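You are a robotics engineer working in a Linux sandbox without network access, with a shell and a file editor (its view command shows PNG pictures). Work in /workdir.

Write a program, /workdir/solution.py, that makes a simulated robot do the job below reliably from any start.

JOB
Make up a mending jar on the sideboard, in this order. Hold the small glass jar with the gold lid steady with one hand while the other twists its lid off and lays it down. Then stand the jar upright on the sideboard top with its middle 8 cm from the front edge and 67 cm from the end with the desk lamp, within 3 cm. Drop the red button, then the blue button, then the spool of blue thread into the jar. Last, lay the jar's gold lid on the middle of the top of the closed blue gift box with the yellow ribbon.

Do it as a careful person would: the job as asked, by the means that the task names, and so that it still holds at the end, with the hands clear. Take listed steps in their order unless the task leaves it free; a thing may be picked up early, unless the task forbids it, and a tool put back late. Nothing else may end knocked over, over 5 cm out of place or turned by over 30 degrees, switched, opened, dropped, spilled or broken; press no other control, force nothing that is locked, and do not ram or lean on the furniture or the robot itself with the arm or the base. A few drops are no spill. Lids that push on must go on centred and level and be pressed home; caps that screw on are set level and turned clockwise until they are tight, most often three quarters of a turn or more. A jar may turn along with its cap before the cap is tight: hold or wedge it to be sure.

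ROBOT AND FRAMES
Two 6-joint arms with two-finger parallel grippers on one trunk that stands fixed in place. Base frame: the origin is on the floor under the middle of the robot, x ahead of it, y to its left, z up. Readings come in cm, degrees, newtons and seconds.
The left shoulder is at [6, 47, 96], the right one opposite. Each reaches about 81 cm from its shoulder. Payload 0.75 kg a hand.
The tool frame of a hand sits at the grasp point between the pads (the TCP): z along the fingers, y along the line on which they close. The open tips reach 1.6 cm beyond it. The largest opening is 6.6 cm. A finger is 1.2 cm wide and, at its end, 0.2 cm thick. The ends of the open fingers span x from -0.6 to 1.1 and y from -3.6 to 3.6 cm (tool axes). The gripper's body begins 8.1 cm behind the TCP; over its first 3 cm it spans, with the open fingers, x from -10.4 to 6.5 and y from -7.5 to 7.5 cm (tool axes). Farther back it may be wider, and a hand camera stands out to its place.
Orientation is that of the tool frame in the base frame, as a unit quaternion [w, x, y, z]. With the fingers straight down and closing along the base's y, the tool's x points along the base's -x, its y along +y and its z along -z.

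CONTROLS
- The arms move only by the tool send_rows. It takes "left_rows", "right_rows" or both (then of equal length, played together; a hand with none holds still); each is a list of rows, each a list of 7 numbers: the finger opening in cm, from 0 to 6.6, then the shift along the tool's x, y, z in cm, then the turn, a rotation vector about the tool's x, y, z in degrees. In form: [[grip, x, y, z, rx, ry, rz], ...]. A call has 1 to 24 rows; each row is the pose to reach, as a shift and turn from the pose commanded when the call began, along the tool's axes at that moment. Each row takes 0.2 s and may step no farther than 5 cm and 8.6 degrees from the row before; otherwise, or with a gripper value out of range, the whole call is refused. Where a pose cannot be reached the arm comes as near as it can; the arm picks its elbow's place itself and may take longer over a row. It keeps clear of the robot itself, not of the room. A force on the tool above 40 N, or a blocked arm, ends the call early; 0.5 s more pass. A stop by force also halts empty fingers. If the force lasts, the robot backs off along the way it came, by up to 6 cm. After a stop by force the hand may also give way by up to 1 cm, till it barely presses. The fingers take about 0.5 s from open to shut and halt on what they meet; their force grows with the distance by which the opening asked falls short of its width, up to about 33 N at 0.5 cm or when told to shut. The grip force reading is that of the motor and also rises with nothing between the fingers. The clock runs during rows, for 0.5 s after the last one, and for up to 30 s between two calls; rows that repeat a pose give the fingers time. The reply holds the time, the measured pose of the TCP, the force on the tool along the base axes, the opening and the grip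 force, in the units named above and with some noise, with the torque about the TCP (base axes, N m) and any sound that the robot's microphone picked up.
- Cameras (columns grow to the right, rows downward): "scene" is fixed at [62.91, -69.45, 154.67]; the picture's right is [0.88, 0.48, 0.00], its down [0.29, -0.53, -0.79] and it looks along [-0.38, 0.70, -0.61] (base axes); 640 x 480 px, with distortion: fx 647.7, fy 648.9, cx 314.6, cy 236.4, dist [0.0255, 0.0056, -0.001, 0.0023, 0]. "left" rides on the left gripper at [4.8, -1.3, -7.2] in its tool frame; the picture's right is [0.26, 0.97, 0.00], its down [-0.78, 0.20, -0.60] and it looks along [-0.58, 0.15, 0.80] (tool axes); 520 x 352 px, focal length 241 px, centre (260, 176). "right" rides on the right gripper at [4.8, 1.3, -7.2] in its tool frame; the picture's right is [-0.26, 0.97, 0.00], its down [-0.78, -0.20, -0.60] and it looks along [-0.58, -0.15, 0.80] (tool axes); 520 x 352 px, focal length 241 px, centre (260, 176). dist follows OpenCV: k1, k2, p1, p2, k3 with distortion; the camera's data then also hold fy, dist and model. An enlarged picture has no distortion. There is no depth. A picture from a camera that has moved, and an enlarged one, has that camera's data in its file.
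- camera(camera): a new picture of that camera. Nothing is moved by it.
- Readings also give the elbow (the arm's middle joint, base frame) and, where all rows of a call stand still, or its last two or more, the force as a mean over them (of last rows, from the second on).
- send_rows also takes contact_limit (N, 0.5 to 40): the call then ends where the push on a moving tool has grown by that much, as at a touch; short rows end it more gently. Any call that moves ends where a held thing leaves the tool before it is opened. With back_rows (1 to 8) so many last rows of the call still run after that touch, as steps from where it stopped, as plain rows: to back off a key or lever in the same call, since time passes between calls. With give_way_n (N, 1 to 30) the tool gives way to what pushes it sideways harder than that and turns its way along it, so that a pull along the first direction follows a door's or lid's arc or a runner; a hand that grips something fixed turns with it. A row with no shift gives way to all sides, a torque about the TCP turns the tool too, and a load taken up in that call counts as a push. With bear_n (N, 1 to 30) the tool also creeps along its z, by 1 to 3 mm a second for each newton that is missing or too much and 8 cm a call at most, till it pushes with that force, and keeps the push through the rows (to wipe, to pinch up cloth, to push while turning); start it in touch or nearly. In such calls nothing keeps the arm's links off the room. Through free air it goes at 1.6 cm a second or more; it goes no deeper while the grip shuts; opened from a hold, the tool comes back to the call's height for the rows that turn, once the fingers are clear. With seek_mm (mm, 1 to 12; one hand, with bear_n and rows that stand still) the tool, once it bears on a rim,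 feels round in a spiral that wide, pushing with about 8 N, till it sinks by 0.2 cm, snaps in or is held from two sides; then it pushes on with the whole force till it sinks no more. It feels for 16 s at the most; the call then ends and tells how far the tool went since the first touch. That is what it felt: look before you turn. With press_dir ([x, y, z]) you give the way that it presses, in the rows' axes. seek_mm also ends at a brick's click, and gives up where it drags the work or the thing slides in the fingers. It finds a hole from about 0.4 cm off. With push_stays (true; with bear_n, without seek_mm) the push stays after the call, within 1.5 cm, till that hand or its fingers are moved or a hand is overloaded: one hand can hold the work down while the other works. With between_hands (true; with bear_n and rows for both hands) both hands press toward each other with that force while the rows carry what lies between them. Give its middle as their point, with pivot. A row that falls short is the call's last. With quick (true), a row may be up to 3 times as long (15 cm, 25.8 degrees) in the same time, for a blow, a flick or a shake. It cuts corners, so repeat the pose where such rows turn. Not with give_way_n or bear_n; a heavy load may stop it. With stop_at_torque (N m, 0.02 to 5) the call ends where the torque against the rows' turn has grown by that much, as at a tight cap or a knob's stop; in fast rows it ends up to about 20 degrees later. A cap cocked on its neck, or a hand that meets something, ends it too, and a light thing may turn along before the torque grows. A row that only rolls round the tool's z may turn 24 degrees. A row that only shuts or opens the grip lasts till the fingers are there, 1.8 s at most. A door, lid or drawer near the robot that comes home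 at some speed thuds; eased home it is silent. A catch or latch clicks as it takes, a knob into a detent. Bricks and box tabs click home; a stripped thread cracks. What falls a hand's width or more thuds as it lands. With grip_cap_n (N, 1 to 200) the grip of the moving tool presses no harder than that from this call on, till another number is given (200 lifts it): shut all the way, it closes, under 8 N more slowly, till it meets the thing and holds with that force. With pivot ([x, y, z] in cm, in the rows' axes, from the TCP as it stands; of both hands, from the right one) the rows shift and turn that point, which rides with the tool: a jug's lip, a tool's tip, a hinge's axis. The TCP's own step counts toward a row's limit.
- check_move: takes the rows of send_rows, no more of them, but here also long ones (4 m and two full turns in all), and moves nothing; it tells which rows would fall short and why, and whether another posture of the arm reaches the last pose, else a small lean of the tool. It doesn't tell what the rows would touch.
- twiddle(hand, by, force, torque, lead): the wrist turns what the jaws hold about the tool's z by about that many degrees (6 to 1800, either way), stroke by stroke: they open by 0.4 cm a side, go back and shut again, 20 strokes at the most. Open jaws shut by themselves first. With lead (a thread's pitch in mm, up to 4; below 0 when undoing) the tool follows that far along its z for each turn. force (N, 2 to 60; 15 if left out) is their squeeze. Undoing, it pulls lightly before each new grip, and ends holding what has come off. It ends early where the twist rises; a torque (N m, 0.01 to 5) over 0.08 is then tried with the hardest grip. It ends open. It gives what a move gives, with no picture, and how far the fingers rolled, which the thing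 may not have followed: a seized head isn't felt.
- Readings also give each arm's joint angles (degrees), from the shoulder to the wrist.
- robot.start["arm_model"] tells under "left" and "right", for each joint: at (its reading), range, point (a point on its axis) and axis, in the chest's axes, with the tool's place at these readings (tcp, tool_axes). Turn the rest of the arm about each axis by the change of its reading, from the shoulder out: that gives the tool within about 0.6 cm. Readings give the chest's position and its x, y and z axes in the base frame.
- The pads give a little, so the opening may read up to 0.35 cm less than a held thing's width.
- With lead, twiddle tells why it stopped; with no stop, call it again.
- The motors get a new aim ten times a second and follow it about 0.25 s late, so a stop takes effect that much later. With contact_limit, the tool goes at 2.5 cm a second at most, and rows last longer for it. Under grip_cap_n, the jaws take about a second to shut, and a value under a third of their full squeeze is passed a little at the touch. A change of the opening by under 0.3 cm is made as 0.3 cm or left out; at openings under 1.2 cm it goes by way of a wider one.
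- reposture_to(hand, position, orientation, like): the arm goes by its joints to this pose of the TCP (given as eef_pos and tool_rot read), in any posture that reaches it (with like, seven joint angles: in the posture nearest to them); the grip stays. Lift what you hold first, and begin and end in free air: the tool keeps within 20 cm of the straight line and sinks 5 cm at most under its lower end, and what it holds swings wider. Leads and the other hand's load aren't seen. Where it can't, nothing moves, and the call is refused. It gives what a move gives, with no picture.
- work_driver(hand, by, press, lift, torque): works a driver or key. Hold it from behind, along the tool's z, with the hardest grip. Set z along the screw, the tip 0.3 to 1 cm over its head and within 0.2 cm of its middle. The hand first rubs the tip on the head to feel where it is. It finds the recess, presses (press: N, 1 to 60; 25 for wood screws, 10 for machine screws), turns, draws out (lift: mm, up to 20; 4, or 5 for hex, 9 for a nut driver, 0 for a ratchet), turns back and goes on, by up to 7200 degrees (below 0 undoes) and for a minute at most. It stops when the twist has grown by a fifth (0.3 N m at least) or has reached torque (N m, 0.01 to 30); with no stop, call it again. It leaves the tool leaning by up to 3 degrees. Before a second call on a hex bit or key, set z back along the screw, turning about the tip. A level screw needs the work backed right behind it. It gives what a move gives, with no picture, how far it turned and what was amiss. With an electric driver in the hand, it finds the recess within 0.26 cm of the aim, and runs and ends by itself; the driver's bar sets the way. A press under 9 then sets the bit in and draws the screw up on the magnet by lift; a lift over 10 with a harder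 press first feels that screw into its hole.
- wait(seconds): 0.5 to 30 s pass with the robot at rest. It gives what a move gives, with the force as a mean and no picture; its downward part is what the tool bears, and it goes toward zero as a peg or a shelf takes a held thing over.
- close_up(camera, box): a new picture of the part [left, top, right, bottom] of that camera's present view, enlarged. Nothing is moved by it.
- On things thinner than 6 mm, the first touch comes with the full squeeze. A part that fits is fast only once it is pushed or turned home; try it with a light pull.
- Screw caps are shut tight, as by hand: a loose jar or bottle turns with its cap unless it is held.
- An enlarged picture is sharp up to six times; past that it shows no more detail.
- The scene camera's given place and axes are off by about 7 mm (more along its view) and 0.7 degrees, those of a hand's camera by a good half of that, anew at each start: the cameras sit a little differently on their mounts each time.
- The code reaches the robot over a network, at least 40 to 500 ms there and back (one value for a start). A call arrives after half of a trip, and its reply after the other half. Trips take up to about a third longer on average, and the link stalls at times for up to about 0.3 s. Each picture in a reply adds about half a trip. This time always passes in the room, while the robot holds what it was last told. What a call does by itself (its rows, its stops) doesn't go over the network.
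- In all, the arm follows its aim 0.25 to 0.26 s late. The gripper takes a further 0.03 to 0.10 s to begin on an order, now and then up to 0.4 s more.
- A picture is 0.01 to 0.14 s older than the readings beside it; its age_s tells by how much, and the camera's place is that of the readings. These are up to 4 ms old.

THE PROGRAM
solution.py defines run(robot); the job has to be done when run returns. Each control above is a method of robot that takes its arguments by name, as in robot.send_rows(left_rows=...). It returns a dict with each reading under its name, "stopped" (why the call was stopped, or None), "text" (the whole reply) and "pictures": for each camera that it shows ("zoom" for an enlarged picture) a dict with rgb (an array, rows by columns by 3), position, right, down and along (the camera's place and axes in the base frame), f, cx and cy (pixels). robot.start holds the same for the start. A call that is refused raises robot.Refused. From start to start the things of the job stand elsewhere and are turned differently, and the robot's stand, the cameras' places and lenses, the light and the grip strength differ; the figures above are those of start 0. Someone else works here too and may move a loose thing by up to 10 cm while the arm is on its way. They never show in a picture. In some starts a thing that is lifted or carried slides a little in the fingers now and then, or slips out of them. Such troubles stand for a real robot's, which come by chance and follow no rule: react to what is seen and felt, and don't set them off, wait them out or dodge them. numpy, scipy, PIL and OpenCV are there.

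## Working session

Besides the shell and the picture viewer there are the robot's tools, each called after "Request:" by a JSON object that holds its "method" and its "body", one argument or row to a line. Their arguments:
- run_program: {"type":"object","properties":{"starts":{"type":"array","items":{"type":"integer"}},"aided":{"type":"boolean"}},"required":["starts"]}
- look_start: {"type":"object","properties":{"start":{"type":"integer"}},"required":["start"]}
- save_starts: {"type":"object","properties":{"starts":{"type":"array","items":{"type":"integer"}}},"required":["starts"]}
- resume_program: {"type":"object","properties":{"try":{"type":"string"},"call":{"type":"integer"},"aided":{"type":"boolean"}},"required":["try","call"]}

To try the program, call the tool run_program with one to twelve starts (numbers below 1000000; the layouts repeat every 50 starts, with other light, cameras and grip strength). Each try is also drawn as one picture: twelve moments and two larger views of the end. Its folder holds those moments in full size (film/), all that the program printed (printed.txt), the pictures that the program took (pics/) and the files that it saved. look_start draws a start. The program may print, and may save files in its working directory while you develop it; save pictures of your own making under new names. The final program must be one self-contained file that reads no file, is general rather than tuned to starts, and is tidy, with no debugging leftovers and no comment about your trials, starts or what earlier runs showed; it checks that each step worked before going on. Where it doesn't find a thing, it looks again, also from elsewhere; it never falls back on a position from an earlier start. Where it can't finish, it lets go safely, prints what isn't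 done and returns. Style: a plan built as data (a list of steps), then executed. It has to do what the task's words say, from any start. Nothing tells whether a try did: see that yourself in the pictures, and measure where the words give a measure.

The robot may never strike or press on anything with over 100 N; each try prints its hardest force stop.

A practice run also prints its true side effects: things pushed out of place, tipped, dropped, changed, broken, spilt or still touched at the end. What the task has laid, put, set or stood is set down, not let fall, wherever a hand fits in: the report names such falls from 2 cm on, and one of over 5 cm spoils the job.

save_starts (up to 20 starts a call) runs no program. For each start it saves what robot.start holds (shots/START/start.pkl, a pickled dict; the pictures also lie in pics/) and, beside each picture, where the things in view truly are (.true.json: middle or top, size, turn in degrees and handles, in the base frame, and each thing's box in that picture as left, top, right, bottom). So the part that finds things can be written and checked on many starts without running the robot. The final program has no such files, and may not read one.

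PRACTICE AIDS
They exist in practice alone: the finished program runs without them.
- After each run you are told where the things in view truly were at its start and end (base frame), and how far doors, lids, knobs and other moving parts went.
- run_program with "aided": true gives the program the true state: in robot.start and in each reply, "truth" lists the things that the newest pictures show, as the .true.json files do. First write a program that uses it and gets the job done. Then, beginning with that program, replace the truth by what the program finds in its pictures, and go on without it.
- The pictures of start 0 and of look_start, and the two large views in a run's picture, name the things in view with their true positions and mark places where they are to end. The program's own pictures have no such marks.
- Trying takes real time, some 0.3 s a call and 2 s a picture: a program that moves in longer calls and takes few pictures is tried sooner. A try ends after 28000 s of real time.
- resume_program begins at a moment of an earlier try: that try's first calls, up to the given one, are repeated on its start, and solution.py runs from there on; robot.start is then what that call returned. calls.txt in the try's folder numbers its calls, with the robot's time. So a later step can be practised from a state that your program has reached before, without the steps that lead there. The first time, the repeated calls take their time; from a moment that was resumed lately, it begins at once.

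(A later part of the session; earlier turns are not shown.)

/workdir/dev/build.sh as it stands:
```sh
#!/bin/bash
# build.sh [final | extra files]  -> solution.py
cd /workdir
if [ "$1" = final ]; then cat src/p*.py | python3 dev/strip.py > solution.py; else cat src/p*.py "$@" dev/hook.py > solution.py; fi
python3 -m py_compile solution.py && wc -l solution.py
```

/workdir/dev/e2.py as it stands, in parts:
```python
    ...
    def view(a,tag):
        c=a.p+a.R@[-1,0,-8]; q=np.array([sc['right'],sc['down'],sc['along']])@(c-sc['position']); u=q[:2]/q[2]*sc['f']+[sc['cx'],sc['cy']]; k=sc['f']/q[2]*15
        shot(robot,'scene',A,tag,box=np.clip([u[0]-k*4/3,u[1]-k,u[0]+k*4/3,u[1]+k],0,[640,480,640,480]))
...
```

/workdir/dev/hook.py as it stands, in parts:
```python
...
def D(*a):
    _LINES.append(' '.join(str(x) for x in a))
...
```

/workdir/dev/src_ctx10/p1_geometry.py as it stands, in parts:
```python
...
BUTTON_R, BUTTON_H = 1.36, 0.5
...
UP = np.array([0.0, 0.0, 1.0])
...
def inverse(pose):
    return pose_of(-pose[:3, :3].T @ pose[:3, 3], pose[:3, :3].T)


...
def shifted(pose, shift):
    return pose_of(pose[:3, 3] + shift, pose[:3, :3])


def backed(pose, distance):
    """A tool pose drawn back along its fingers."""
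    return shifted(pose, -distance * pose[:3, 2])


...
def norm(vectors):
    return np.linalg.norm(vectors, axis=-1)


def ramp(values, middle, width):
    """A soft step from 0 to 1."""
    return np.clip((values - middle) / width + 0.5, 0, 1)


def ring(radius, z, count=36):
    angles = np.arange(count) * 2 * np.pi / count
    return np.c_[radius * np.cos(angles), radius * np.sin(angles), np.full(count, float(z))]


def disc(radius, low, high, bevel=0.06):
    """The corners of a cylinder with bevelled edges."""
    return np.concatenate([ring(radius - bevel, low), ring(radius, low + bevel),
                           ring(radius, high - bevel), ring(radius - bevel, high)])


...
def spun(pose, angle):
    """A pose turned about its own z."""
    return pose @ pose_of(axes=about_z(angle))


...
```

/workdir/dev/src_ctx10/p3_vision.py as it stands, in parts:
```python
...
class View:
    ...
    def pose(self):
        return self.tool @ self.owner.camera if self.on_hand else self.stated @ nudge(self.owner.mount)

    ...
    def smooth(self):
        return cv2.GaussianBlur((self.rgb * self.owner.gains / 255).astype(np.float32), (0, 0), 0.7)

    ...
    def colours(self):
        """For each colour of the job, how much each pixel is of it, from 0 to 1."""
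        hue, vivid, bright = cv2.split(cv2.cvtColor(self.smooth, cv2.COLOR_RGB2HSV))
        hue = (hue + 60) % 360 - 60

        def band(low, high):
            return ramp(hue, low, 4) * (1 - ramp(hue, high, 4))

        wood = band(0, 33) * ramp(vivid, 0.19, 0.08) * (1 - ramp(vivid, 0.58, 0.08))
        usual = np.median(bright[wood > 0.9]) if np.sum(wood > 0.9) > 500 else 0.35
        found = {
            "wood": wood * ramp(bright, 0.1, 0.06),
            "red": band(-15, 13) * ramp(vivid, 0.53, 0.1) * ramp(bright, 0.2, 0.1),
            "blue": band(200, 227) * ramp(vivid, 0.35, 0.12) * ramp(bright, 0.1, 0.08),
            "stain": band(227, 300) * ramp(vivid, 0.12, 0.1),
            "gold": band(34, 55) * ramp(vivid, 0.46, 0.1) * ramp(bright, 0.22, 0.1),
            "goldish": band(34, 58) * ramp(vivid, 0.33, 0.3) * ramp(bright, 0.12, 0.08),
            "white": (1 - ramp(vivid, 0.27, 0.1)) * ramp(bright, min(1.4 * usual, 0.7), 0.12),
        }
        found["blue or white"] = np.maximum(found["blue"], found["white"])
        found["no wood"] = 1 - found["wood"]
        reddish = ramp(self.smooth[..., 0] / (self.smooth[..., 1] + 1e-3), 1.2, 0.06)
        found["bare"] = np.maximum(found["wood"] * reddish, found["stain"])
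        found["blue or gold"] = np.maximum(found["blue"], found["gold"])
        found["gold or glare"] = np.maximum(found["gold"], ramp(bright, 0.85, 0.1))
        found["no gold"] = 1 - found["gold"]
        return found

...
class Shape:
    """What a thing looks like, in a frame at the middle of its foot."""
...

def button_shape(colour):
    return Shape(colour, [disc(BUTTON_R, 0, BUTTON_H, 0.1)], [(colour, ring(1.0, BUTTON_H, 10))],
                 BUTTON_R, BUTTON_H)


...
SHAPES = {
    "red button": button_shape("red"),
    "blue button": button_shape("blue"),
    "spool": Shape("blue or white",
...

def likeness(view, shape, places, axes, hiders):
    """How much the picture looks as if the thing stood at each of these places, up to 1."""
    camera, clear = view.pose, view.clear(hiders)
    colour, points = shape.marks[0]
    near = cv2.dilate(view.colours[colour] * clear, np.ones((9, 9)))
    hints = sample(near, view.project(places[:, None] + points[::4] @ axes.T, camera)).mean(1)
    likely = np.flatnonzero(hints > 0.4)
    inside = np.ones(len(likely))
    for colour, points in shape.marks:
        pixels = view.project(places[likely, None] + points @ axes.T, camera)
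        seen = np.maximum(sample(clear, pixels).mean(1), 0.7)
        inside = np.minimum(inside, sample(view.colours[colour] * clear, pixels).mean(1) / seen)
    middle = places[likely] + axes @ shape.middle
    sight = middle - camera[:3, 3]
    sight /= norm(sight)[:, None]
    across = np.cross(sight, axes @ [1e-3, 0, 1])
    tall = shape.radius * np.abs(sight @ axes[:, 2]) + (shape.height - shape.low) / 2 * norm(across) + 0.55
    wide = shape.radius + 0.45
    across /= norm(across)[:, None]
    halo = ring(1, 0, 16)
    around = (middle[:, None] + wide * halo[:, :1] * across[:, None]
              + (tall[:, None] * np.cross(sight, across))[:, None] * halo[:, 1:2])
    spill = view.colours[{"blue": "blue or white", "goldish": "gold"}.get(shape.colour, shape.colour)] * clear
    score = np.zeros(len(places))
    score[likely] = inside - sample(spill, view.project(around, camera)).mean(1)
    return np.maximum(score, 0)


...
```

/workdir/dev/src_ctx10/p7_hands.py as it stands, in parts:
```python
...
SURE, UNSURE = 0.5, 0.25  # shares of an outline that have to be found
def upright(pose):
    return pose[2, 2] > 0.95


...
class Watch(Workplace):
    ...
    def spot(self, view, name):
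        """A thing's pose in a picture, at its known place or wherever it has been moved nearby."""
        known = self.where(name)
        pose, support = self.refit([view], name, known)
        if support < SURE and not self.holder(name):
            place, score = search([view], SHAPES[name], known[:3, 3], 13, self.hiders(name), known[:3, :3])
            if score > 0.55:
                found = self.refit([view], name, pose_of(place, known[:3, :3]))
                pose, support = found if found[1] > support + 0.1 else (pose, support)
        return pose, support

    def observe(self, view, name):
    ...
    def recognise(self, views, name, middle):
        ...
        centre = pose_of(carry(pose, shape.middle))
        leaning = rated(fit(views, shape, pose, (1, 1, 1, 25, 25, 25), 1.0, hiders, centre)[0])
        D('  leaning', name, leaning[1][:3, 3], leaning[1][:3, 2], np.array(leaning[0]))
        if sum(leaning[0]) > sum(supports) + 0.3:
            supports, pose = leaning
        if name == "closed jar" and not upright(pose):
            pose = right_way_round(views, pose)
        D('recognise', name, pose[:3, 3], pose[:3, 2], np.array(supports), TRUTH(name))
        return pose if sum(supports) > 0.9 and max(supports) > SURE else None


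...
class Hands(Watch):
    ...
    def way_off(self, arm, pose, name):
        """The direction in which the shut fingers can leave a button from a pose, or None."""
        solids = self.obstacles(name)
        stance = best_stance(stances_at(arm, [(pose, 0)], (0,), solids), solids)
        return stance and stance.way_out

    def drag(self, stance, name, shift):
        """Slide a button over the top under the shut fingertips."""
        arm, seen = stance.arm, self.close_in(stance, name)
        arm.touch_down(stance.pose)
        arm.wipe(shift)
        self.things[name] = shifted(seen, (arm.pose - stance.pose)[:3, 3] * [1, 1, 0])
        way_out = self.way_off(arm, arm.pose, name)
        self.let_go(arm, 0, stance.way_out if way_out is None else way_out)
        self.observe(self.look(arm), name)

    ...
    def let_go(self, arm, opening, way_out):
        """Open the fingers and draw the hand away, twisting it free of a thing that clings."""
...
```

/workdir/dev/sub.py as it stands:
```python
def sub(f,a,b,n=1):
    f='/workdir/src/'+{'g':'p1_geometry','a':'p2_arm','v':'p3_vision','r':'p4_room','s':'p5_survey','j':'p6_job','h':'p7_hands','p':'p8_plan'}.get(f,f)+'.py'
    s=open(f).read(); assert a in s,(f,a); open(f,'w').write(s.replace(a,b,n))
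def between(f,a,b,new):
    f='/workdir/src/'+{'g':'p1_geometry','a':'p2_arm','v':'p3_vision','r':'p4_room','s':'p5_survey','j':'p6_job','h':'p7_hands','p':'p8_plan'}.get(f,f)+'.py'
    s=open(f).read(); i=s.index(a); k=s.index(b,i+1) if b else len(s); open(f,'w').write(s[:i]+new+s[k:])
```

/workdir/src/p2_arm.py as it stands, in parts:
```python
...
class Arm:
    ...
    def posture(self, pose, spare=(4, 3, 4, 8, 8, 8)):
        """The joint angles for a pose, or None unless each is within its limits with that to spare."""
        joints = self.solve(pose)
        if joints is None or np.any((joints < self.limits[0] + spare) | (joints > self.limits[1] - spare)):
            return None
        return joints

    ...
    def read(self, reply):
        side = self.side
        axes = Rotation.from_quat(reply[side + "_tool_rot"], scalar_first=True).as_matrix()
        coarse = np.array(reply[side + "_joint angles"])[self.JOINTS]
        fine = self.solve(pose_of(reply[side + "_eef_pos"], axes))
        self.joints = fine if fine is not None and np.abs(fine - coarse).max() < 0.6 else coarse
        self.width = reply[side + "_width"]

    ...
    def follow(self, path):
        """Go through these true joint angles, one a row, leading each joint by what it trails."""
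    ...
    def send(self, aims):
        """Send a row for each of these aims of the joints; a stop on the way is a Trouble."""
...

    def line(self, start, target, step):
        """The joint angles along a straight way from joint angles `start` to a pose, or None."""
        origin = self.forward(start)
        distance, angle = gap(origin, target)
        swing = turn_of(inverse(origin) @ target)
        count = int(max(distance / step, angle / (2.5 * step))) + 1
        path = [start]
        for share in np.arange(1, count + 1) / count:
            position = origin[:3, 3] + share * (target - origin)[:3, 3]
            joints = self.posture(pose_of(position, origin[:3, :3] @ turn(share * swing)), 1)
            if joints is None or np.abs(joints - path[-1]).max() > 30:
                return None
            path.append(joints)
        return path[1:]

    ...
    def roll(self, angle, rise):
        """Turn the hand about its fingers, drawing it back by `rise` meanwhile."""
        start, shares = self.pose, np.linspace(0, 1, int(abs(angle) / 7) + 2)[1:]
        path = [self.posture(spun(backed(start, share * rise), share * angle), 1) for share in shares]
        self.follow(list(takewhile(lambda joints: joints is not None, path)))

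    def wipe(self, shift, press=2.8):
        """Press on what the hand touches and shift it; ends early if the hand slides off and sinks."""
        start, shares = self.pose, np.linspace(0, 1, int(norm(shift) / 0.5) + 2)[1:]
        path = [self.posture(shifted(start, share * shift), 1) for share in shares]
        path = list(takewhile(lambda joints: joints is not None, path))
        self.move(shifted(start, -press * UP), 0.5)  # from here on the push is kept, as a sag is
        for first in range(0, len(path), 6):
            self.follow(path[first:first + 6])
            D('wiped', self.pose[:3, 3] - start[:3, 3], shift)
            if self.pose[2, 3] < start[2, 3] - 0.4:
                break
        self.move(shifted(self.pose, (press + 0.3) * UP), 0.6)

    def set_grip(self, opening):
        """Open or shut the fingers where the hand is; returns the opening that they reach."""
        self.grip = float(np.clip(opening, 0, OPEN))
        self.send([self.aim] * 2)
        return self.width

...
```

```bash
cd /workdir; rm -f dev/red.pkl.bak; python3 - <<'EOF'
exec(open('dev/sub.py').read())
between('a','    def wipe(','    def set_grip(','''    def wipe(self, shift, press=2.1):
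        """Press on what the hand touches and shift it, unless the hand is stopped or slides off it."""
        start, lead, trail = self.pose, self.aim - self.joints, self.trail

        def along(way):
            shares = np.linspace(0, 1, int(norm(way) / 0.5) + 2)[1:]
            return self.reachable(shifted(start, share * way) for share in shares)

        with suppress(Trouble):
            self.follow(along(-press * UP))  # from here on the push counts as sag, and so is kept
            path = along(shift)
            while path and self.pose[2, 3] > start[2, 3] - 0.4:
                self.follow(path[:6])
                path = path[6:]
                D('wiped', self.pose[:3, 3] - start[:3, 3], shift)
        eased, self.trail = self.joints + lead, trail
        self.send([(self.aim + eased) / 2, eased])

''')
sub('a','''        path = [self.posture(spun(backed(start, share * rise), share * angle), 1) for share in shares]
        self.follow(list(takewhile(lambda joints: joints is not None, path)))
''','''        self.follow(self.reachable(spun(backed(start, share * rise), share * angle) for share in shares))
''')
sub('a','''    def line(self, start, target, step):''','''    def reachable(self, poses):
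        """The joint angles for these poses, up to the first one that the arm does not reach."""
        return list(takewhile(lambda joints: joints is not None, (self.posture(pose, 1) for pose in poses)))

    def line(self, start, target, step):''')
sub('v','''        found["blue or white"] =''','''        pale_red = band(-8, 12) * ramp(vivid, 0.33, 0.1) * ramp(bright, 0.1, 0.06)  # in glare or shade
        found["reddish"] = np.maximum(found["red"], pale_red)
        found["blue or white"] =''')
sub('v','''        reddish = ramp(self.smooth[..., 0] / (self.smooth[..., 1] + 1e-3), 1.2, 0.06)
        found["bare"] = np.maximum(found["wood"] * reddish, found["stain"])''','''        warm = ramp(self.smooth[..., 0] / (self.smooth[..., 1] + 1e-3), 1.2, 0.06)
        found["bare"] = np.maximum(found["wood"] * warm, found["stain"])''')
sub('v','''def button_shape(colour):
    return Shape(colour, [disc(BUTTON_R, 0, BUTTON_H, 0.1)], [(colour, ring(1.0, BUTTON_H, 10))],''','''def button_shape(colour, face):
    return Shape(colour, [disc(BUTTON_R, 0, BUTTON_H, 0.1)], [(face, ring(1.0, BUTTON_H, 10))],''')
sub('v','button_shape("red")','button_shape("reddish", "red")')
sub('v','button_shape("blue")','button_shape("blue", "blue")')
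sub('v','''    spill = view.colours[{"blue": "blue or white", "goldish": "gold"}.get(shape.colour, shape.colour)] * clear
''','''    spill = view.colours[NOT_AROUND.get(shape.colour, shape.colour)] * clear
''')
sub('v','''

def likeness(''','''NOT_AROUND = {"reddish": "red", "blue": "blue or white", "goldish": "gold"}  # things of these colours


def likeness(''')
sub('h','''                pose, support = found if found[1] > support + 0.1 else (pose, support)
        return pose, support
''','''                pose, support = found if found[1] > max(support, UNSURE) + 0.1 else (pose, support)
        return pose, support
''')
sub('h','''        return pose if sum(supports) > 0.9 and max(supports) > SURE else None
''','''        expected = upright(pose) and norm(pose[:3, 3] - self.astray[name]) < 1.5
        return pose if max(supports) > SURE and (expected or sum(supports) > 0.9) else None
''')
sub('h','''        way_out = self.way_off(arm, arm.pose, name)
        self.let_go(arm, 0,''','''        way_out = self.way_off(arm, arm.pose, name)
        arm.holds, arm.held_at = name, inverse(arm.pose) @ self.things[name]  # it may cling to the tips
        self.let_go(arm, 0,''')
EOF
grep -n -B3 -A3 "NOT_AROUND =" src/p3_vision.py; dev/build.sh; awk 'length>110' src/p*.py | grep -v "D("
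```

```text
219-                      GIFT_HALF * 1.42, GIFT_H),
220-    "cash box": Shape("no wood", [block((-8.3, -12.35, 0), (8.3, 12.35, 8.25), 0.85)], [], 15.0, 8.25),
221-}
222:NOT_AROUND = {"reddish": "red", "blue": "blue or white", "goldish": "gold"}  # things of these colours
223-
224-
225-def likeness(view, shape, places, axes, hiders):
2093 solution.py
```

Request:
{"method": "run_program", "body": {
  "starts": [264,114,463,314,513,514],
  "aided": true
}}

```text
start 264: the program ran to its end; ended at 600 s after 379 calls; force stops 0; side effects: none; picture: runs/052_start264/film.png
truly, at the start (base frame, cm): small honey jar middle [45.0, 13.0, 95.5], turned -90.0 degrees; sideboard top top [49.8, -4.0, 80.0], turned -90.0 degrees; coat button middle [55.0, 8.8, 80.2], turned -142.0 degrees; jar small top [45.0, 13.0, 92.7], turned -90.0 degrees; coat button middle [31.7, -14.2, 80.2], turned 97.0 degrees; thread spool middle [36.0, -8.1, 82.1], turned 66.0 degrees; small honey jar lid middle [45.0, 13.0, 98.2], turned -90.0 degrees; gift box lid middle [45.0, 13.0, 89.7], turned -90.0 degrees; fifty pence till key middle [41.0, -46.4, 93.4], slid to -0.0 (shut 0.0, open 0.4); one pound fifty till key middle [41.0, -52.0, 93.4], slid to -0.0 (shut 0.0, open 0.4); twenty pence till key middle [41.0, -40.8, 93.4], slid to -0.0 (shut 0.0, open 0.4); clear till key middle [41.0, -57.6, 93.4], slid to -0.0 (shut 0.0, open 0.4); cash till key middle [41.0, -63.2, 93.4], slid to -0.0 (shut 0.0, open 0.4); shop till middle [48.0, -52.0, 90.2], turned -90.0 degrees; till drawer middle [42.6, -52.0, 83.2], slid to 0.0 (shut 0.0, open 15.0); gift box middle [45.0, 13.0, 84.8], turned -90.0 degrees
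truly, at the end (base frame, cm): small honey jar middle [37.0, -1.1, 83.2], turned -63.0 degrees; sideboard top top [49.8, -4.0, 80.0], turned -90.0 degrees; coat button middle [37.0, -1.4, 80.6], turned -136.0 degrees; jar small top [37.0, -1.1, 80.4], turned -63.0 degrees; thread spool middle [37.0, -1.0, 83.5], turned 69.0 degrees; small honey jar lid middle [45.0, 12.7, 92.9], turned -166.0 degrees; gift box lid middle [45.1, 12.9, 89.7], turned -90.0 degrees; twenty pence till key middle [41.0, -40.8, 93.4], slid to -0.0 (shut 0.0, open 0.4); fifty pence till key middle [41.0, -46.4, 93.4], slid to -0.0 (shut 0.0, open 0.4); one pound fifty till key middle [41.0, -52.0, 93.4], slid to -0.0 (shut 0.0, open 0.4); coin middle [34.0, -28.0, 80.1], turned -90.0 degrees; coin middle [36.0, -24.0, 80.1], turned -90.0 degrees; coin middle [34.0, -20.0, 80.1], turned -90.0 degrees; coin middle [36.0, -16.0, 80.1], turned -90.0 degrees
truly, parts that move: fifty pence till key slides from 0 (shut) to 4 (open) mm: -0 at the start, -0 to -0 on the way, -0 at the end; one pound fifty till key slides from 0 (shut) to 4 (open) mm: -0 at the start, -0 to -0 on the way, -0 at the end; twenty pence till key slides from 0 (shut) to 4 (open) mm: -0 at the start, -0 to -0 on the way, -0 at the end; clear till key slides from 0 (shut) to 4 (open) mm: -0 at the start, -0 to -0 on the way, -0 at the end; cash till key slides from 0 (shut) to 4 (open) mm: -0 at the start, -0 to -0 on the way, -0 at the end; till drawer slides from 0 (shut) to 150 (open) mm: 0 at the start, 0 to 0 on the way, 0 at the end; desk lamp switch slides from 0 (shut) to 2 (open) mm: -0 at the start, -0 to -0 on the way, -0 at the end; cash box key turns from 0 (shut) to 90 (open) degrees: 0 at the start, 0 to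 0 on the way, 0 at the end

start 114: the program ran to its end; ended at 492 s after 219 calls; force stops 0; side effects: jar small tipped; picture: runs/052_start114/film.png
truly, at the start (base frame, cm): small honey jar middle [45.0, 13.0, 95.5], turned -90.0 degrees; sideboard top top [49.8, -4.0, 80.0], turned -90.0 degrees; coat button middle [55.0, 8.8, 80.2], turned -142.0 degrees; jar small top [45.0, 13.0, 92.7], turned -90.0 degrees; coat button middle [31.7, -14.2, 80.2], turned 97.0 degrees; thread spool middle [36.0, -8.1, 82.1], turned 66.0 degrees; small honey jar lid middle [45.0, 13.0, 98.2], turned -90.0 degrees; gift box lid middle [45.0, 13.0, 89.7], turned -90.0 degrees; fifty pence till key middle [41.0, -46.4, 93.4], slid to -0.0 (shut 0.0, open 0.4); one pound fifty till key middle [41.0, -52.0, 93.4], slid to -0.0 (shut 0.0, open 0.4); twenty pence till key middle [41.0, -40.8, 93.4], slid to -0.0 (shut 0.0, open 0.4); clear till key middle [41.0, -57.6, 93.4], slid to -0.0 (shut 0.0, open 0.4); cash till key middle [41.0, -63.2, 93.4], slid to -0.0 (shut 0.0, open 0.4); shop till middle [48.0, -52.0, 90.2], turned -90.0 degrees; till drawer middle [42.6, -52.0, 83.2], slid to 0.0 (shut 0.0, open 15.0); gift box middle [45.0, 13.0, 84.8], turned -90.0 degrees
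truly, at the end (base frame, cm): sideboard top top [49.8, -4.0, 80.0], turned -90.0 degrees; coat button middle [54.8, 8.7, 80.2], turned -141.0 degrees; coat button middle [31.7, -14.2, 80.2], turned 97.0 degrees; thread spool middle [36.0, -8.1, 82.1], turned 66.0 degrees; gift box lid middle [45.1, 13.0, 89.7], turned -90.0 degrees; twenty pence till key middle [41.0, -40.8, 93.4], slid to -0.0 (shut 0.0, open 0.4); fifty pence till key middle [41.0, -46.4, 93.4], slid to -0.0 (shut 0.0, open 0.4); one pound fifty till key middle [41.0, -52.0, 93.4], slid to -0.0 (shut 0.0, open 0.4); coin middle [34.0, -28.0, 80.1], turned -90.0 degrees; coin middle [36.0, -24.0, 80.1], turned -90.0 degrees; coin middle [34.0, -20.0, 80.1], turned -90.0 degrees; clear till key middle [41.0, -57.6, 93.4], slid to -0.0 (shut 0.0, open 0.4); coin middle [36.0, -16.0, 80.1], turned -90.0 degrees; cash till key middle [41.0, -63.2, 93.4], slid to -0.0 (shut 0.0, open 0.4)
truly, parts that move: fifty pence till key slides from 0 (shut) to 4 (open) mm: -0 at the start, -0 to -0 on the way, -0 at the end; one pound fifty till key slides from 0 (shut) to 4 (open) mm: -0 at the start, -0 to -0 on the way, -0 at the end; twenty pence till key slides from 0 (shut) to 4 (open) mm: -0 at the start, -0 to -0 on the way, -0 at the end; clear till key slides from 0 (shut) to 4 (open) mm: -0 at the start, -0 to -0 on the way, -0 at the end; cash till key slides from 0 (shut) to 4 (open) mm: -0 at the start, -0 to -0 on the way, -0 at the end; till drawer slides from 0 (shut) to 150 (open) mm: 0 at the start, 0 to 0 on the way, 0 at the end; cash box key turns from 0 (shut) to 90 (open) degrees: 0 at the start, 0 to 0 on the way, 0 at the end; cash box lid turns from 0 (shut) to 105 (open) degrees: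 -0 at the start, -0 to -0 on the way, -0 at the end
hold the jar steady: the closed jar has slipped out of the fingers
hold the jar steady: the fingers have missed the closed jar
hold the jar steady: the closed jar is not where it was
hold the jar steady: the closed jar is nowhere to be seen
hold the jar steady: no hand can get at the closed jar
hold the jar steady: no hand can get at the closed jar
hold the jar steady: no hand can get at the closed jar
Not done: hold the jar steady; twist its lid off; lay the lid down; stand the jar on its spot; drop the red button into the jar; drop the blue button into the jar; drop the spool into the jar; lay the lid on the gift box; draw the hands clear

start 463: the program ran to its end; ended at 632 s after 324 calls; force stops 0; side effects: none; picture: runs/052_start463/film.png
truly, at the start (base frame, cm): small honey jar middle [40.0, 8.0, 95.5], turned -90.0 degrees; sideboard top top [44.8, -9.0, 80.0], turned -90.0 degrees; coat button middle [51.2, 3.9, 80.2], turned -180.0 degrees; jar small top [40.0, 8.0, 92.7], turned -90.0 degrees; coat button middle [36.1, -13.2, 80.2], turned 41.0 degrees; thread spool middle [26.0, -13.6, 82.1], turned 66.0 degrees; small honey jar lid middle [40.0, 8.0, 98.2], turned -90.0 degrees; gift box lid middle [40.0, 8.0, 89.7], turned -90.0 degrees; twenty pence till key middle [36.0, -45.8, 93.4], slid to -0.0 (shut 0.0, open 0.4); fifty pence till key middle [36.0, -51.4, 93.4], slid to -0.0 (shut 0.0, open 0.4); one pound fifty till key middle [36.0, -57.0, 93.4], slid to -0.0 (shut 0.0, open 0.4); clear till key middle [36.0, -62.6, 93.4], slid to -0.0 (shut 0.0, open 0.4); cash till key middle [36.0, -68.2, 93.4], slid to -0.0 (shut 0.0, open 0.4); shop till middle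 [43.0, -57.0, 90.2], turned -90.0 degrees; till drawer middle [37.6, -57.0, 83.2], slid to 0.0 (shut 0.0, open 15.0); gift box middle [40.0, 8.0, 84.8], turned -90.0 degrees
truly, at the end (base frame, cm): small honey jar middle [32.0, -6.2, 83.2], turned -119.0 degrees; sideboard top top [44.8, -9.0, 80.0], turned -90.0 degrees; coat button middle [32.1, -6.2, 80.6], turned 165.0 degrees; jar small top [32.0, -6.2, 80.4], turned -119.0 degrees; coat button middle [32.7, -6.6, 81.1], turned 46.0 degrees; thread spool middle [32.4, -6.4, 83.5], turned 79.0 degrees; small honey jar lid middle [40.1, 8.2, 92.9], turned -140.0 degrees; gift box lid middle [40.0, 8.1, 89.7], turned -90.0 degrees; twenty pence till key middle [36.0, -45.8, 93.4], slid to -0.0 (shut 0.0, open 0.4); fifty pence till key middle [36.0, -51.4, 93.4], slid to -0.0 (shut 0.0, open 0.4); coin middle [29.0, -33.0, 80.1], turned -90.0 degrees; coin middle [29.0, -25.0, 80.1], turned -90.0 degrees; coin middle [31.0, -29.0, 80.1], turned -90.0 degrees; coin middle [31.0, -21.0, 80.1], turned -90.0 degrees; cash box key middle [43.9, -18.1, 83.6], turned to 0.0 degrees (shut 0.0, open 90.0); desk lamp middle [45.0, 49.1, 102.8], turned -90.0 degrees
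truly, parts that move: twenty pence till key slides from 0 (shut) to 4 (open) mm: -0 at the start, -0 to -0 on the way, -0 at the end; fifty pence till key slides from 0 (shut) to 4 (open) mm: -0 at the start, -0 to -0 on the way, -0 at the end; one pound fifty till key slides from 0 (shut) to 4 (open) mm: -0 at the start, -0 to -0 on the way, -0 at the end; clear till key slides from 0 (shut) to 4 (open) mm: -0 at the start, -0 to -0 on the way, -0 at the end; cash till key slides from 0 (shut) to 4 (open) mm: -0 at the start, -0 to -0 on the way, -0 at the end; till drawer slides from 0 (shut) to 150 (open) mm: 0 at the start, 0 to 0 on the way, 0 at the end; cash box key turns from 0 (shut) to 90 (open) degrees: 0 at the start, 0 to 0 on the way, 0 at the end; desk lamp switch slides from 0 (shut) to 2 (open) mm: -0 at the start, -0 to -0 on the way, -0 at the end

start 314: the program ran to its end; ended at 480 s after 314 calls; force stops 0; side effects: none; picture: runs/052_start314/film.png
truly, at the start (base frame, cm): small honey jar middle [45.0, 13.0, 95.5], turned -90.0 degrees; sideboard top top [49.8, -4.0, 80.0], turned -90.0 degrees; coat button middle [55.0, 8.8, 80.2], turned -142.0 degrees; jar small top [45.0, 13.0, 92.7], turned -90.0 degrees; coat button middle [31.7, -14.2, 80.2], turned 97.0 degrees; thread spool middle [36.0, -8.1, 82.1], turned 66.0 degrees; small honey jar lid middle [45.0, 13.0, 98.2], turned -90.0 degrees; gift box lid middle [45.0, 13.0, 89.7], turned -90.0 degrees; fifty pence till key middle [41.0, -46.4, 93.4], slid to -0.0 (shut 0.0, open 0.4); one pound fifty till key middle [41.0, -52.0, 93.4], slid to -0.0 (shut 0.0, open 0.4); twenty pence till key middle [41.0, -40.8, 93.4], slid to -0.0 (shut 0.0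, open 0.4); clear till key middle [41.0, -57.6, 93.4], slid to -0.0 (shut 0.0, open 0.4); cash till key middle [41.0, -63.2, 93.4], slid to -0.0 (shut 0.0, open 0.4); shop till middle [48.0, -52.0, 90.2], turned -90.0 degrees; till drawer middle [42.6, -52.0, 83.2], slid to 0.0 (shut 0.0, open 15.0); gift box middle [45.0, 13.0, 84.8], turned -90.0 degrees
truly, at the end (base frame, cm): small honey jar middle [37.0, -1.2, 83.2], turned -74.0 degrees; sideboard top top [49.8, -4.0, 80.0], turned -90.0 degrees; coat button middle [37.0, -1.3, 80.6], turned -151.0 degrees; jar small top [37.0, -1.2, 80.4], turned -74.0 degrees; thread spool middle [37.2, -0.7, 83.5], turned 67.0 degrees; small honey jar lid middle [45.1, 12.7, 92.9], turned -164.0 degrees; gift box lid middle [45.0, 12.9, 89.7], turned -90.0 degrees; twenty pence till key middle [41.0, -40.8, 93.4], slid to -0.0 (shut 0.0, open 0.4); fifty pence till key middle [41.0, -46.4, 93.4], slid to -0.0 (shut 0.0, open 0.4); one pound fifty till key middle [41.0, -52.0, 93.4], slid to -0.0 (shut 0.0, open 0.4); coin middle [34.0, -28.0, 80.1], turned -90.0 degrees; coin middle [36.0, -24.0, 80.1], turned -90.0 degrees; coin middle [34.0, -20.0, 80.1], turned -90.0 degrees; clear till key middle [41.0, -57.6, 93.4], slid to -0.0 (shut 0.0, open 0.4); coin middle [36.0, -16.0, 80.1], turned -90.0 degrees
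truly, parts that move: fifty pence till key slides from 0 (shut) to 4 (open) mm: -0 at the start, -0 to -0 on the way, -0 at the end; one pound fifty till key slides from 0 (shut) to 4 (open) mm: -0 at the start, -0 to -0 on the way, -0 at the end; twenty pence till key slides from 0 (shut) to 4 (open) mm: -0 at the start, -0 to -0 on the way, -0 at the end; clear till key slides from 0 (shut) to 4 (open) mm: -0 at the start, -0 to -0 on the way, -0 at the end; cash till key slides from 0 (shut) to 4 (open) mm: -0 at the start, -0 to -0 on the way, -0 at the end; till drawer slides from 0 (shut) to 150 (open) mm: 0 at the start, 0 to 0 on the way, 0 at the end; cash box key turns from 0 (shut) to 90 (open) degrees: 0 at the start, 0 to 0 on the way, 0 at the end; cash box lid turns from 0 (shut) to 105 (open) degrees: -0 at the start, -0 to -0 on the way, -0 at the end

start 513: the program ran to its end; ended at 534 s after 375 calls; force stops 0; side effects: none; picture: runs/052_start513/film.png
truly, at the start (base frame, cm): small honey jar middle [40.0, 8.0, 95.5], turned -90.0 degrees; sideboard top top [44.8, -9.0, 80.0], turned -90.0 degrees; coat button middle [51.2, 3.9, 80.2], turned -180.0 degrees; jar small top [40.0, 8.0, 92.7], turned -90.0 degrees; coat button middle [36.1, -13.2, 80.2], turned 41.0 degrees; thread spool middle [26.0, -13.6, 82.1], turned 66.0 degrees; small honey jar lid middle [40.0, 8.0, 98.2], turned -90.0 degrees; gift box lid middle [40.0, 8.0, 89.7], turned -90.0 degrees; twenty pence till key middle [36.0, -45.8, 93.4], slid to -0.0 (shut 0.0, open 0.4); fifty pence till key middle [36.0, -51.4, 93.4], slid to -0.0 (shut 0.0, open 0.4); one pound fifty till key middle [36.0, -57.0, 93.4], slid to -0.0 (shut 0.0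, open 0.4); clear till key middle [36.0, -62.6, 93.4], slid to -0.0 (shut 0.0, open 0.4); cash till key middle [36.0, -68.2, 93.4], slid to -0.0 (shut 0.0, open 0.4); shop till middle [43.0, -57.0, 90.2], turned -90.0 degrees; till drawer middle [37.6, -57.0, 83.2], slid to 0.0 (shut 0.0, open 15.0); gift box middle [40.0, 8.0, 84.8], turned -90.0 degrees
truly, at the end (base frame, cm): small honey jar middle [32.0, -6.0, 83.2], turned -125.0 degrees; sideboard top top [44.8, -9.0, 80.0], turned -90.0 degrees; coat button middle [31.8, -6.1, 80.6], turned 166.0 degrees; jar small top [32.0, -6.0, 80.4], turned -125.0 degrees; coat button middle [32.2, -6.2, 81.1], turned 79.0 degrees; thread spool middle [32.2, -6.0, 83.5], turned 62.0 degrees; small honey jar lid middle [40.2, 8.0, 92.9], turned -155.0 degrees; gift box lid middle [40.1, 7.9, 89.7], turned -90.0 degrees; twenty pence till key middle [36.0, -45.8, 93.4], slid to -0.0 (shut 0.0, open 0.4); fifty pence till key middle [36.0, -51.4, 93.4], slid to -0.0 (shut 0.0, open 0.4); coin middle [29.0, -33.0, 80.1], turned -90.0 degrees; coin middle [29.0, -25.0, 80.1], turned -90.0 degrees; coin middle [31.0, -29.0, 80.1], turned -90.0 degrees; one pound fifty till key middle [36.0, -57.0, 93.4], slid to -0.0 (shut 0.0, open 0.4); coin middle [31.0, -21.0, 80.1], turned -90.0 degrees; clear till key middle [36.0, -62.6, 93.4], slid to -0.0 (shut 0.0, open 0.4)
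truly, parts that move: twenty pence till key slides from 0 (shut) to 4 (open) mm: -0 at the start, -0 to -0 on the way, -0 at the end; fifty pence till key slides from 0 (shut) to 4 (open) mm: -0 at the start, -0 to -0 on the way, -0 at the end; one pound fifty till key slides from 0 (shut) to 4 (open) mm: -0 at the start, -0 to -0 on the way, -0 at the end; clear till key slides from 0 (shut) to 4 (open) mm: -0 at the start, -0 to -0 on the way, -0 at the end; cash till key slides from 0 (shut) to 4 (open) mm: -0 at the start, -0 to -0 on the way, -0 at the end; till drawer slides from 0 (shut) to 150 (open) mm: 0 at the start, 0 to 0 on the way, 0 at the end; cash box key turns from 0 (shut) to 90 (open) degrees: 0 at the start, 0 to 0 on the way, 0 at the end; desk lamp switch slides from 0 (shut) to 2 (open) mm: -0 at the start, -0 to -0 on the way, -0 at the end
hold the jar steady: the closed jar has slid in the fingers
hold the jar steady: the closed jar has slid in the fingers
drop the blue button into the jar: the blue button is not where it was

start 514: the program ran to its end; ended at 652 s after 325 calls; force stops 0; side effects: none; picture: runs/052_start514/film.png
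truly, at the start (base frame, cm): small honey jar middle [45.0, 13.0, 95.5], turned -90.0 degrees; coat button middle [55.0, 8.8, 80.2], turned -142.0 degrees; jar small top [45.0, 13.0, 92.7], turned -90.0 degrees; coat button middle [31.7, -14.2, 80.2], turned 97.0 degrees; thread spool middle [36.0, -8.1, 82.1], turned 66.0 degrees; small honey jar lid middle [45.0, 13.0, 98.2], turned -90.0 degrees; gift box lid middle [45.0, 13.0, 89.7], turned -90.0 degrees; fifty pence till key middle [41.0, -46.4, 93.4], slid to -0.0 (shut 0.0, open 0.4); one pound fifty till key middle [41.0, -52.0, 93.4], slid to -0.0 (shut 0.0, open 0.4); twenty pence till key middle [41.0, -40.8, 93.4], slid to -0.0 (shut 0.0, open 0.4); clear till key middle [41.0, -57.6, 93.4], slid to -0.0 (shut 0.0, open 0.4); cash till key middle [41.0, -63.2, 93.4], slid to -0.0 (shut 0.0, open 0.4); shop till middle [48.0, -52.0, 90.2], turned -90.0 degrees; till drawer middle [42.6, -52.0, 83.2], slid to 0.0 (shut 0.0, open 15.0); gift box middle [45.0, 13.0, 84.8], turned -90.0 degrees; coin middle [34.0, -28.0, 80.1], turned -90.0 degrees
truly, at the end (base frame, cm): small honey jar middle [37.0, -1.1, 83.2], turned -104.0 degrees; sideboard top top [49.8, -4.0, 80.0], turned -90.0 degrees; coat button middle [36.8, -1.1, 80.6], turned -138.0 degrees; jar small top [37.0, -1.1, 80.4], turned -104.0 degrees; coat button middle [36.2, -1.5, 81.1], turned 97.0 degrees; thread spool middle [37.4, -1.3, 83.5], turned 67.0 degrees; small honey jar lid middle [45.2, 12.6, 92.9], turned 38.0 degrees; gift box lid middle [44.7, 13.0, 89.7], turned -90.0 degrees; twenty pence till key middle [41.0, -40.8, 93.4], slid to -0.0 (shut 0.0, open 0.4); fifty pence till key middle [41.0, -46.4, 93.4], slid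 to -0.0 (shut 0.0, open 0.4); one pound fifty till key middle [41.0, -52.0, 93.4], slid to -0.0 (shut 0.0, open 0.4); coin middle [34.0, -28.0, 80.1], turned -90.0 degrees; coin middle [36.0, -24.0, 80.1], turned -90.0 degrees; coin middle [34.0, -20.0, 80.1], turned -90.0 degrees; clear till key middle [41.0, -57.6, 93.4], slid to -0.0 (shut 0.0, open 0.4); coin middle [36.0, -16.0, 80.1], turned -90.0 degrees
truly, parts that move: fifty pence till key slides from 0 (shut) to 4 (open) mm: -0 at the start, -0 to -0 on the way, -0 at the end; one pound fifty till key slides from 0 (shut) to 4 (open) mm: -0 at the start, -0 to -0 on the way, -0 at the end; twenty pence till key slides from 0 (shut) to 4 (open) mm: -0 at the start, -0 to -0 on the way, -0 at the end; clear till key slides from 0 (shut) to 4 (open) mm: -0 at the start, -0 to -0 on the way, -0 at the end; cash till key slides from 0 (shut) to 4 (open) mm: -0 at the start, -0 to -0 on the way, -0 at the end; till drawer slides from 0 (shut) to 150 (open) mm: 0 at the start, 0 to 0 on the way, 0 at the end; desk lamp switch slides from 0 (shut) to 2 (open) mm: -0 at the start, -0 to -0 on the way, -0 at the end; cash box key turns from 0 (shut) to 90 (open) degrees: 0 at the start, 0 to 0 on the way, 0 at the end
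drop the red button into the jar: the red button has been moved
```

```bash
cd /workdir; awk '/== hold the jar/{f=1} f' runs/052_start114/dbg.txt | grep -v -E "settle|  level|leaning|light" | cut -c1-220 | head -70; echo; awk '/== hold the jar/{f=1} /== twist/{f=0} f' runs/052_start513/dbg.txt | grep -v -E "settle|  level|leaning|light" | cut -c1-220 | head -50
```

```text
== hold the jar steady 42
pick closed jar ('left', array([45.27, 13.38, 94.6 ]), np.float64(85.0), 6.6, np.float64(1.8), np.float64(1.29), array([-0.12,  0.67,  0.74]))
travel left [44.45 18.04 99.76] 2 -0.2 [ 15.  18. 117. 105.  69.  43.]
spot closed jar [45.39 13.22 92.22] [ 0.03  0.3  -0.01] 0.85 [([45.0, 13.0], 92.3, 0)]
spot closed jar [45.4  13.22 92.12] [ 0.02  0.01 -0.09] 0.57 [([45.0, 13.0], 92.3, 0)]
width 5.4 [ 0.09  0.06 -0.01]
lift [0. 0. 2.] [0.08 0.   0.   0.  ]
grasp closed jar [ 0.09 -0.01 -0.05] 0.1 0.68 [45.36 13.25 93.73] [([45.0, 13.0], 93.9, 1)]
release closed jar (array([ 40.74, -13.16,  93.31]), np.float64(1.6), np.float64(0.72), array([-0.33,  0.94,  0.09]))
travel left [ 40.74 -13.16  93.31] 1 0.0 [ 56.  46.  80. 152.  34.  22.]
STOP 57 send_rows stopped in row 6 (left hand): the held thing left the tool; the commanded pose is now the measured one
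TROUBLE the closed jar has slipped out of the fingers 58
== hold the jar steady 58
travel left [ 16.34  32.24 113.99] 1 -0.0 [ 55. -31. 103.  -0. 108.  -0.]
travel left [ 40.    15.54 106.  ] 1 2.5 [43. 22. 60.  0. 98.  2.]
travel left [ 39.28  28.95 106.  ] 1 1.4 [ 20.  -5.  98.  17.  76. -59.]
travel left [ 37.79   8.81 106.  ] 1 1.1 [ 53.  24.  56.  -8.  93. 112.]
recognise closed jar [47.81  7.17 92.4 ] [-0.09  1.    0.  ] [0.2  0.27 0.05 0.08] [([66.6, 11.9], 80.4, 1)]
travel left [ 16.34  32.24 113.99] 1 2.5 [ 55. -31. 103.   0. 108.  -0.]
travel right [ 30.92  -7.   106.  ] 1 2.5 [58. 24. 57.  0. 99.  1.]
travel right [ 41.04  -7.79 106.  ] 1 2.5 [ 43.  25.  57.  15.  85. -49.]
travel right [ 27.81  -2.31 106.  ] 1 2.5 [ 67.  24.  56.  -8.  93. 109.]
recognise closed jar [66.96 11.55 80.  ] [0. 0. 1.] [0.33 0.85 0.   0.23 0.93 0.47 0.27] [([66.6, 11.9], 80.4, 1)]
pick closed jar ('left', array([66.85, 11.59, 84.51]), np.float64(40.0), 6.6, np.float64(1.6), np.float64(0.81), array([-0.32,  0.12,  0.94]))
travel right [ 16.34 -32.28 113.99] 1 2.5 [ 55. -31. 103.   0. 108.  -0.]
travel left [64.6  12.4  91.09] 1 0.4 [ 33.  47.  54. -13.  40.  20.]
spot closed jar [66.98 11.55 80.  ] [0.01 0.   0.  ] 0.47 [([66.6, 11.9], 80.4, 1)]
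spot closed jar [67.99 10.99 80.  ] [ 1.01 -0.55  0.  ] 0.5 [([66.6, 11.9], 80.4, 1)]
width 4.91 [0.1  0.04 0.02]
TROUBLE the fingers have missed the closed jar 106
== hold the jar steady 106
pick closed jar ('left', array([67.85, 11.02, 84.48]), np.float64(44.0), 6.6, np.float64(1.5), np.float64(1.08), array([-0.37,  0.07,  0.93]))
travel left [65.27 11.47 90.97] 1 0.3 [ 36.  50.  50. -27.  42.  40.]
spot closed jar [67.02 11.97 80.  ] [-0.97  0.97  0.  ] 0.42 [([66.4, 12.1], 80.1, 6)]
spot closed jar [67.06 11.96 80.  ] [ 0.04 -0.01  0.  ] 0.35 [([66.4, 12.1], 80.1, 6)]
width 5.44 [-0.02 -0.01 -0.06]
lift [-0.35  0.61  2.  ] [0. 0. 0. 0.]
grasp closed jar [-1.68  0.    0.68] 3.9 0.48 [68.31 12.33 82.72] [([66.0, 12.9], 82.1, 6)]
release closed jar (array([43.84, 13.44, 96.15]), np.float64(2.2), np.float64(0.22), array([-0.61,  0.23,  0.76]))
travel left [43.84 13.44 98.15] 8 0.0 [ 48.  10. 102. -32.  35.  49.]
grasp closed jar [-0.27  0.    0.12] 2.1 0.47 [45.5  12.64 94.39] [([43.2, 13.4], 93.6, 6)]
   touch 0.35 [ 0.16 -0.12  0.33]
clings closed jar 0.0 0.0 0.0 2.24
spot closed jar [45.63 12.69 92.3 ] [0. 0. 0.] 0.0 [([19.0, 24.2], -0.8, 90)]
TROUBLE the closed jar is not where it was 136
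== hold the jar steady 136
travel left [ 16.34  32.24 113.99] 1 2.5 [ 55. -31. 103.   0. 108.  -0.]
travel left [ 40.33  15.19 106.  ] 1 2.5 [43. 23. 58.  0. 99.  2.]
travel left [ 39.62  28.6  106.  ] 1 1.8 [ 20.  -4.  97.  17.  76. -58.]
travel left [ 37.78   8.86 106.  ] 1 1.5 [ 53.  24.  56.  -8.  93. 112.]
recognise closed jar [47.94  7.17 92.46] [-0.08  1.    0.  ] [0.2  0.29 0.07 0.08] [([19.0, 24.2], -0.8, 90)]
travel left [ 16.34  32.24 113.99] 1 2.5 [ 55. -31. 103.  -0. 108.  -0.]
travel right [ 31.14  -7.24 106.  ] 1 2.5 [58. 23. 57. -0. 99.  1.]
travel right [ 41.24  -8.12 106.  ] 1 2.5 [ 42.  25.  57.  15.  85. -49.]
travel right [ 28.06  -2.52 106.  ] 1 2.5 [ 67.  24.  57.  -8.  93. 109.]
recognise closed jar [48.05  7.12 92.33] [-0.08  1.    0.  ] [0.23 0.27 0.07 0.08 0.03 0.08 0.02] []
travel right [ 39.16 -13.49 106.  ] 1 2.5 [45. 24. 57. -0. 99.  2.]
travel right [ 40.32 -26.1  106.  ] 1 2.5 [ 23.  -0.  93.  17.  77. -58.]
travel right [ 35.66  -7.62 106.  ] 1 2.5 [ 56.  24.  58.  -8.  93. 112.]
recognise closed jar [49.76  7.18 92.29] [0.07 1.   0.  ] [0.36 0.07 0.15 0.  ] []
travel right [ 16.34 -32.28 113.99] 1 2.5 [ 55. -31. 103.   0. 108.   0.]
travel left [ 32.22   7.69 106.  ] 1 2.5 [ 56.  24.  57.  -0. 100.   1.]
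travel left [ 42.16   9.13 106.  ] 1 2.5 [ 41.  24.  58.  15.  84. -49.]
travel left [ 29.35   3.18 106.  ] 1 2.5 [ 65.  24.  57.  -8.  93. 109.]
recognise closed jar [41.87  7.38 92.51] [0.02 1.   0.  ] [0.29 0.   0.1  0.   0.2  0.   0.16] [([19.0, 24.2], -0.8, 90)]
travel left [ 39.77  34.85 106.  ] 1 0.0 [20. -0. 90.  0. 90.  3.]
travel left [ 33.75  46.85 106.  ] 36 0.0 [-13. -22. 115.  18.  79. -67.]
travel left [ 42.27  26.89 106.  ] 1 -0.0 [ 33.   7.  82.  -8.  85. 116.]
recognise closed jar [49.94  7.25 92.51] [0.05 1.   0.  ] [0.39 0.   0.13 0.  ] []
travel left [ 16.34  32.24 113.99] 1 2.5 [ 55. -31. 103.  -0. 108.  -0.]

== hold the jar steady 42
pick closed jar ('left', array([39.16,  8.13, 94.64]), np.float64(85.0), 6.6, np.float64(1.6), np.float64(0.9), array([-0.68,  0.  ,  0.74]))
travel left [34.43  8.13 99.8 ] 1 -0.1 [ 78.  23. 108. -94.  77. -49.]
spot closed jar [39.37  8.18 92.1 ] [-0.26  0.06 -0.16] 0.92 [([40.0, 8.0], 92.3, 0)]
spot closed jar [39.41  8.21 92.03] [ 0.05  0.03 -0.07] 0.93 [([40.0, 8.0], 92.3, 0)]
width 5.5 [ 0.14 -0.12 -0.08]
lift [0. 0. 2.] [0.14 0.01 0.   0.  ]
TROUBLE the closed jar has slid in the fingers 56
== hold the jar steady 56
grasp closed jar [-1.63 -0.03  0.11] 0.5 0.72 [38.96  8.38 92.07] [([39.5, 8.1], 92.3, 0)]
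release closed jar (array([39.3 ,  8.11, 96.29]), np.float64(3.0), np.float64(0.29), array([-1. ,  0. ,  0.1]))
travel left [39.3   8.11 98.29] 1 0.0 [ 71.  26. 105. -99.  72. -48.]
grasp closed jar [-0.   -0.    0.02] 0.2 0.68 [39.74  8.22 94.04] [([40.3, 8.0], 94.2, 0)]
   touch 0.35 [-0.01  0.02 -0.16]
   touch 0.75 [-0.01 -0.08 -0.26]
clings closed jar 0.97 0.2 0.32 1.87
spot closed jar [39.5   8.06 92.04] [-0.23  0.05 -0.26] 1.0 [([40.1, 7.9], 92.3, 0)]
pick closed jar ('left', array([39.03,  8.06, 94.41]), np.float64(85.0), 6.6, np.float64(1.4), np.float64(0.9), array([-0.68,  0.  ,  0.74]))
travel left [34.3   8.06 99.57] 1 0.0 [ 78.  23. 108. -94.  78. -49.]
spot closed jar [39.55  8.04 92.1 ] [ 0.05 -0.02  0.06] 0.9 [([40.1, 7.9], 92.3, 0)]
spot closed jar [39.57  8.08 92.02] [ 0.02  0.04 -0.08] 0.92 [([40.1, 7.9], 92.3, 0)]
width 5.5 [ 0.11 -0.11 -0.11]
lift [0. 0. 2.] [0.08 0.   0.   0.  ]
grasp closed jar [0.15 0.   0.07] 0.2 0.6 [39.45  8.12 94.24] [([40.1, 7.9], 94.5, 0)]
release closed jar (array([ 34.95, -10.06,  97.15]), np.float64(3.3), np.float64(0.53), array([-0.94,  0.34,  0.08]))
travel left [ 34.95 -10.06  97.15] 1 0.3 [  79.   44.   75. -102.   61.  -59.]
TROUBLE the closed jar has slid in the fingers 90
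== hold the jar steady 90
grasp closed jar [-3.14 -0.    0.3 ] 2.3 0.67 [ 35.33 -10.22  92.04] [([35.7, -10.4], 92.1, 4)]
release closed jar (array([39.32,  8.1 , 97.62]), np.float64(4.2), np.float64(0.34), array([-0.99, -0.  ,  0.12]))
travel left [39.32  8.1  99.62] 3 0.0 [ 71.  24. 104. -96.  71. -52.]
grasp closed jar [-0.03  0.01  0.09] 0.8 0.57 [39.44  8.14 93.83] [([39.9, 8.1], 93.9, 3)]
   touch 0.35 [ 0.01 -0.08 -0.11]
   touch 0.75 [ 0.09 -0.12 -0.18]
clings closed jar 0.93 0.12 0.47 1.85
spot closed jar [39.56  8.2  92.08] [-0.37  0.27 -0.22] 0.98 [([40.2, 8.0], 92.3, 0)]
pick closed jar ('left', array([39.09,  8.2 , 94.45]), np.float64(85.0), 6.6, np.float64(1.4), np.float64(0.9), array([-0.68,  0.  ,  0.74]))
travel left [34.36  8.2  99.61] 1 0.0 [ 78.  23. 109. -94.  77. -48.]
spot closed jar [39.55  8.19 92.08] [-0.01 -0.01  0.01] 0.9 [([40.2, 8.0], 92.3, 0)]
spot closed jar [39.6   8.21 92.03] [ 0.05  0.02 -0.05] 0.92 [([40.2, 8.0], 92.3, 0)]
width 5.48 [0.01 0.03 0.  ]
lift [0. 0. 2.] [0.16 0.03 0.   0.  ]
grasp closed jar [0.12 0.01 0.11] 0.2 0.72 [39.6   8.23 94.08] [([40.2, 7.9], 94.3, 1)]
release closed jar (array([35.  , -9.84, 95.26]), np.float64(1.6), np.float64(0.52), array([-0.77,  0.63,  0.09]))
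travel left [35.   -9.84 95.26] 2 -0.0 [  73.   38.   92. -130.   46.  -36.]
grasp closed jar [ 0.01  0.   -0.04] 0.1 0.45 [ 35.18 -10.04  93.11] [([35.7, -10.4], 93.4, 0)]
```

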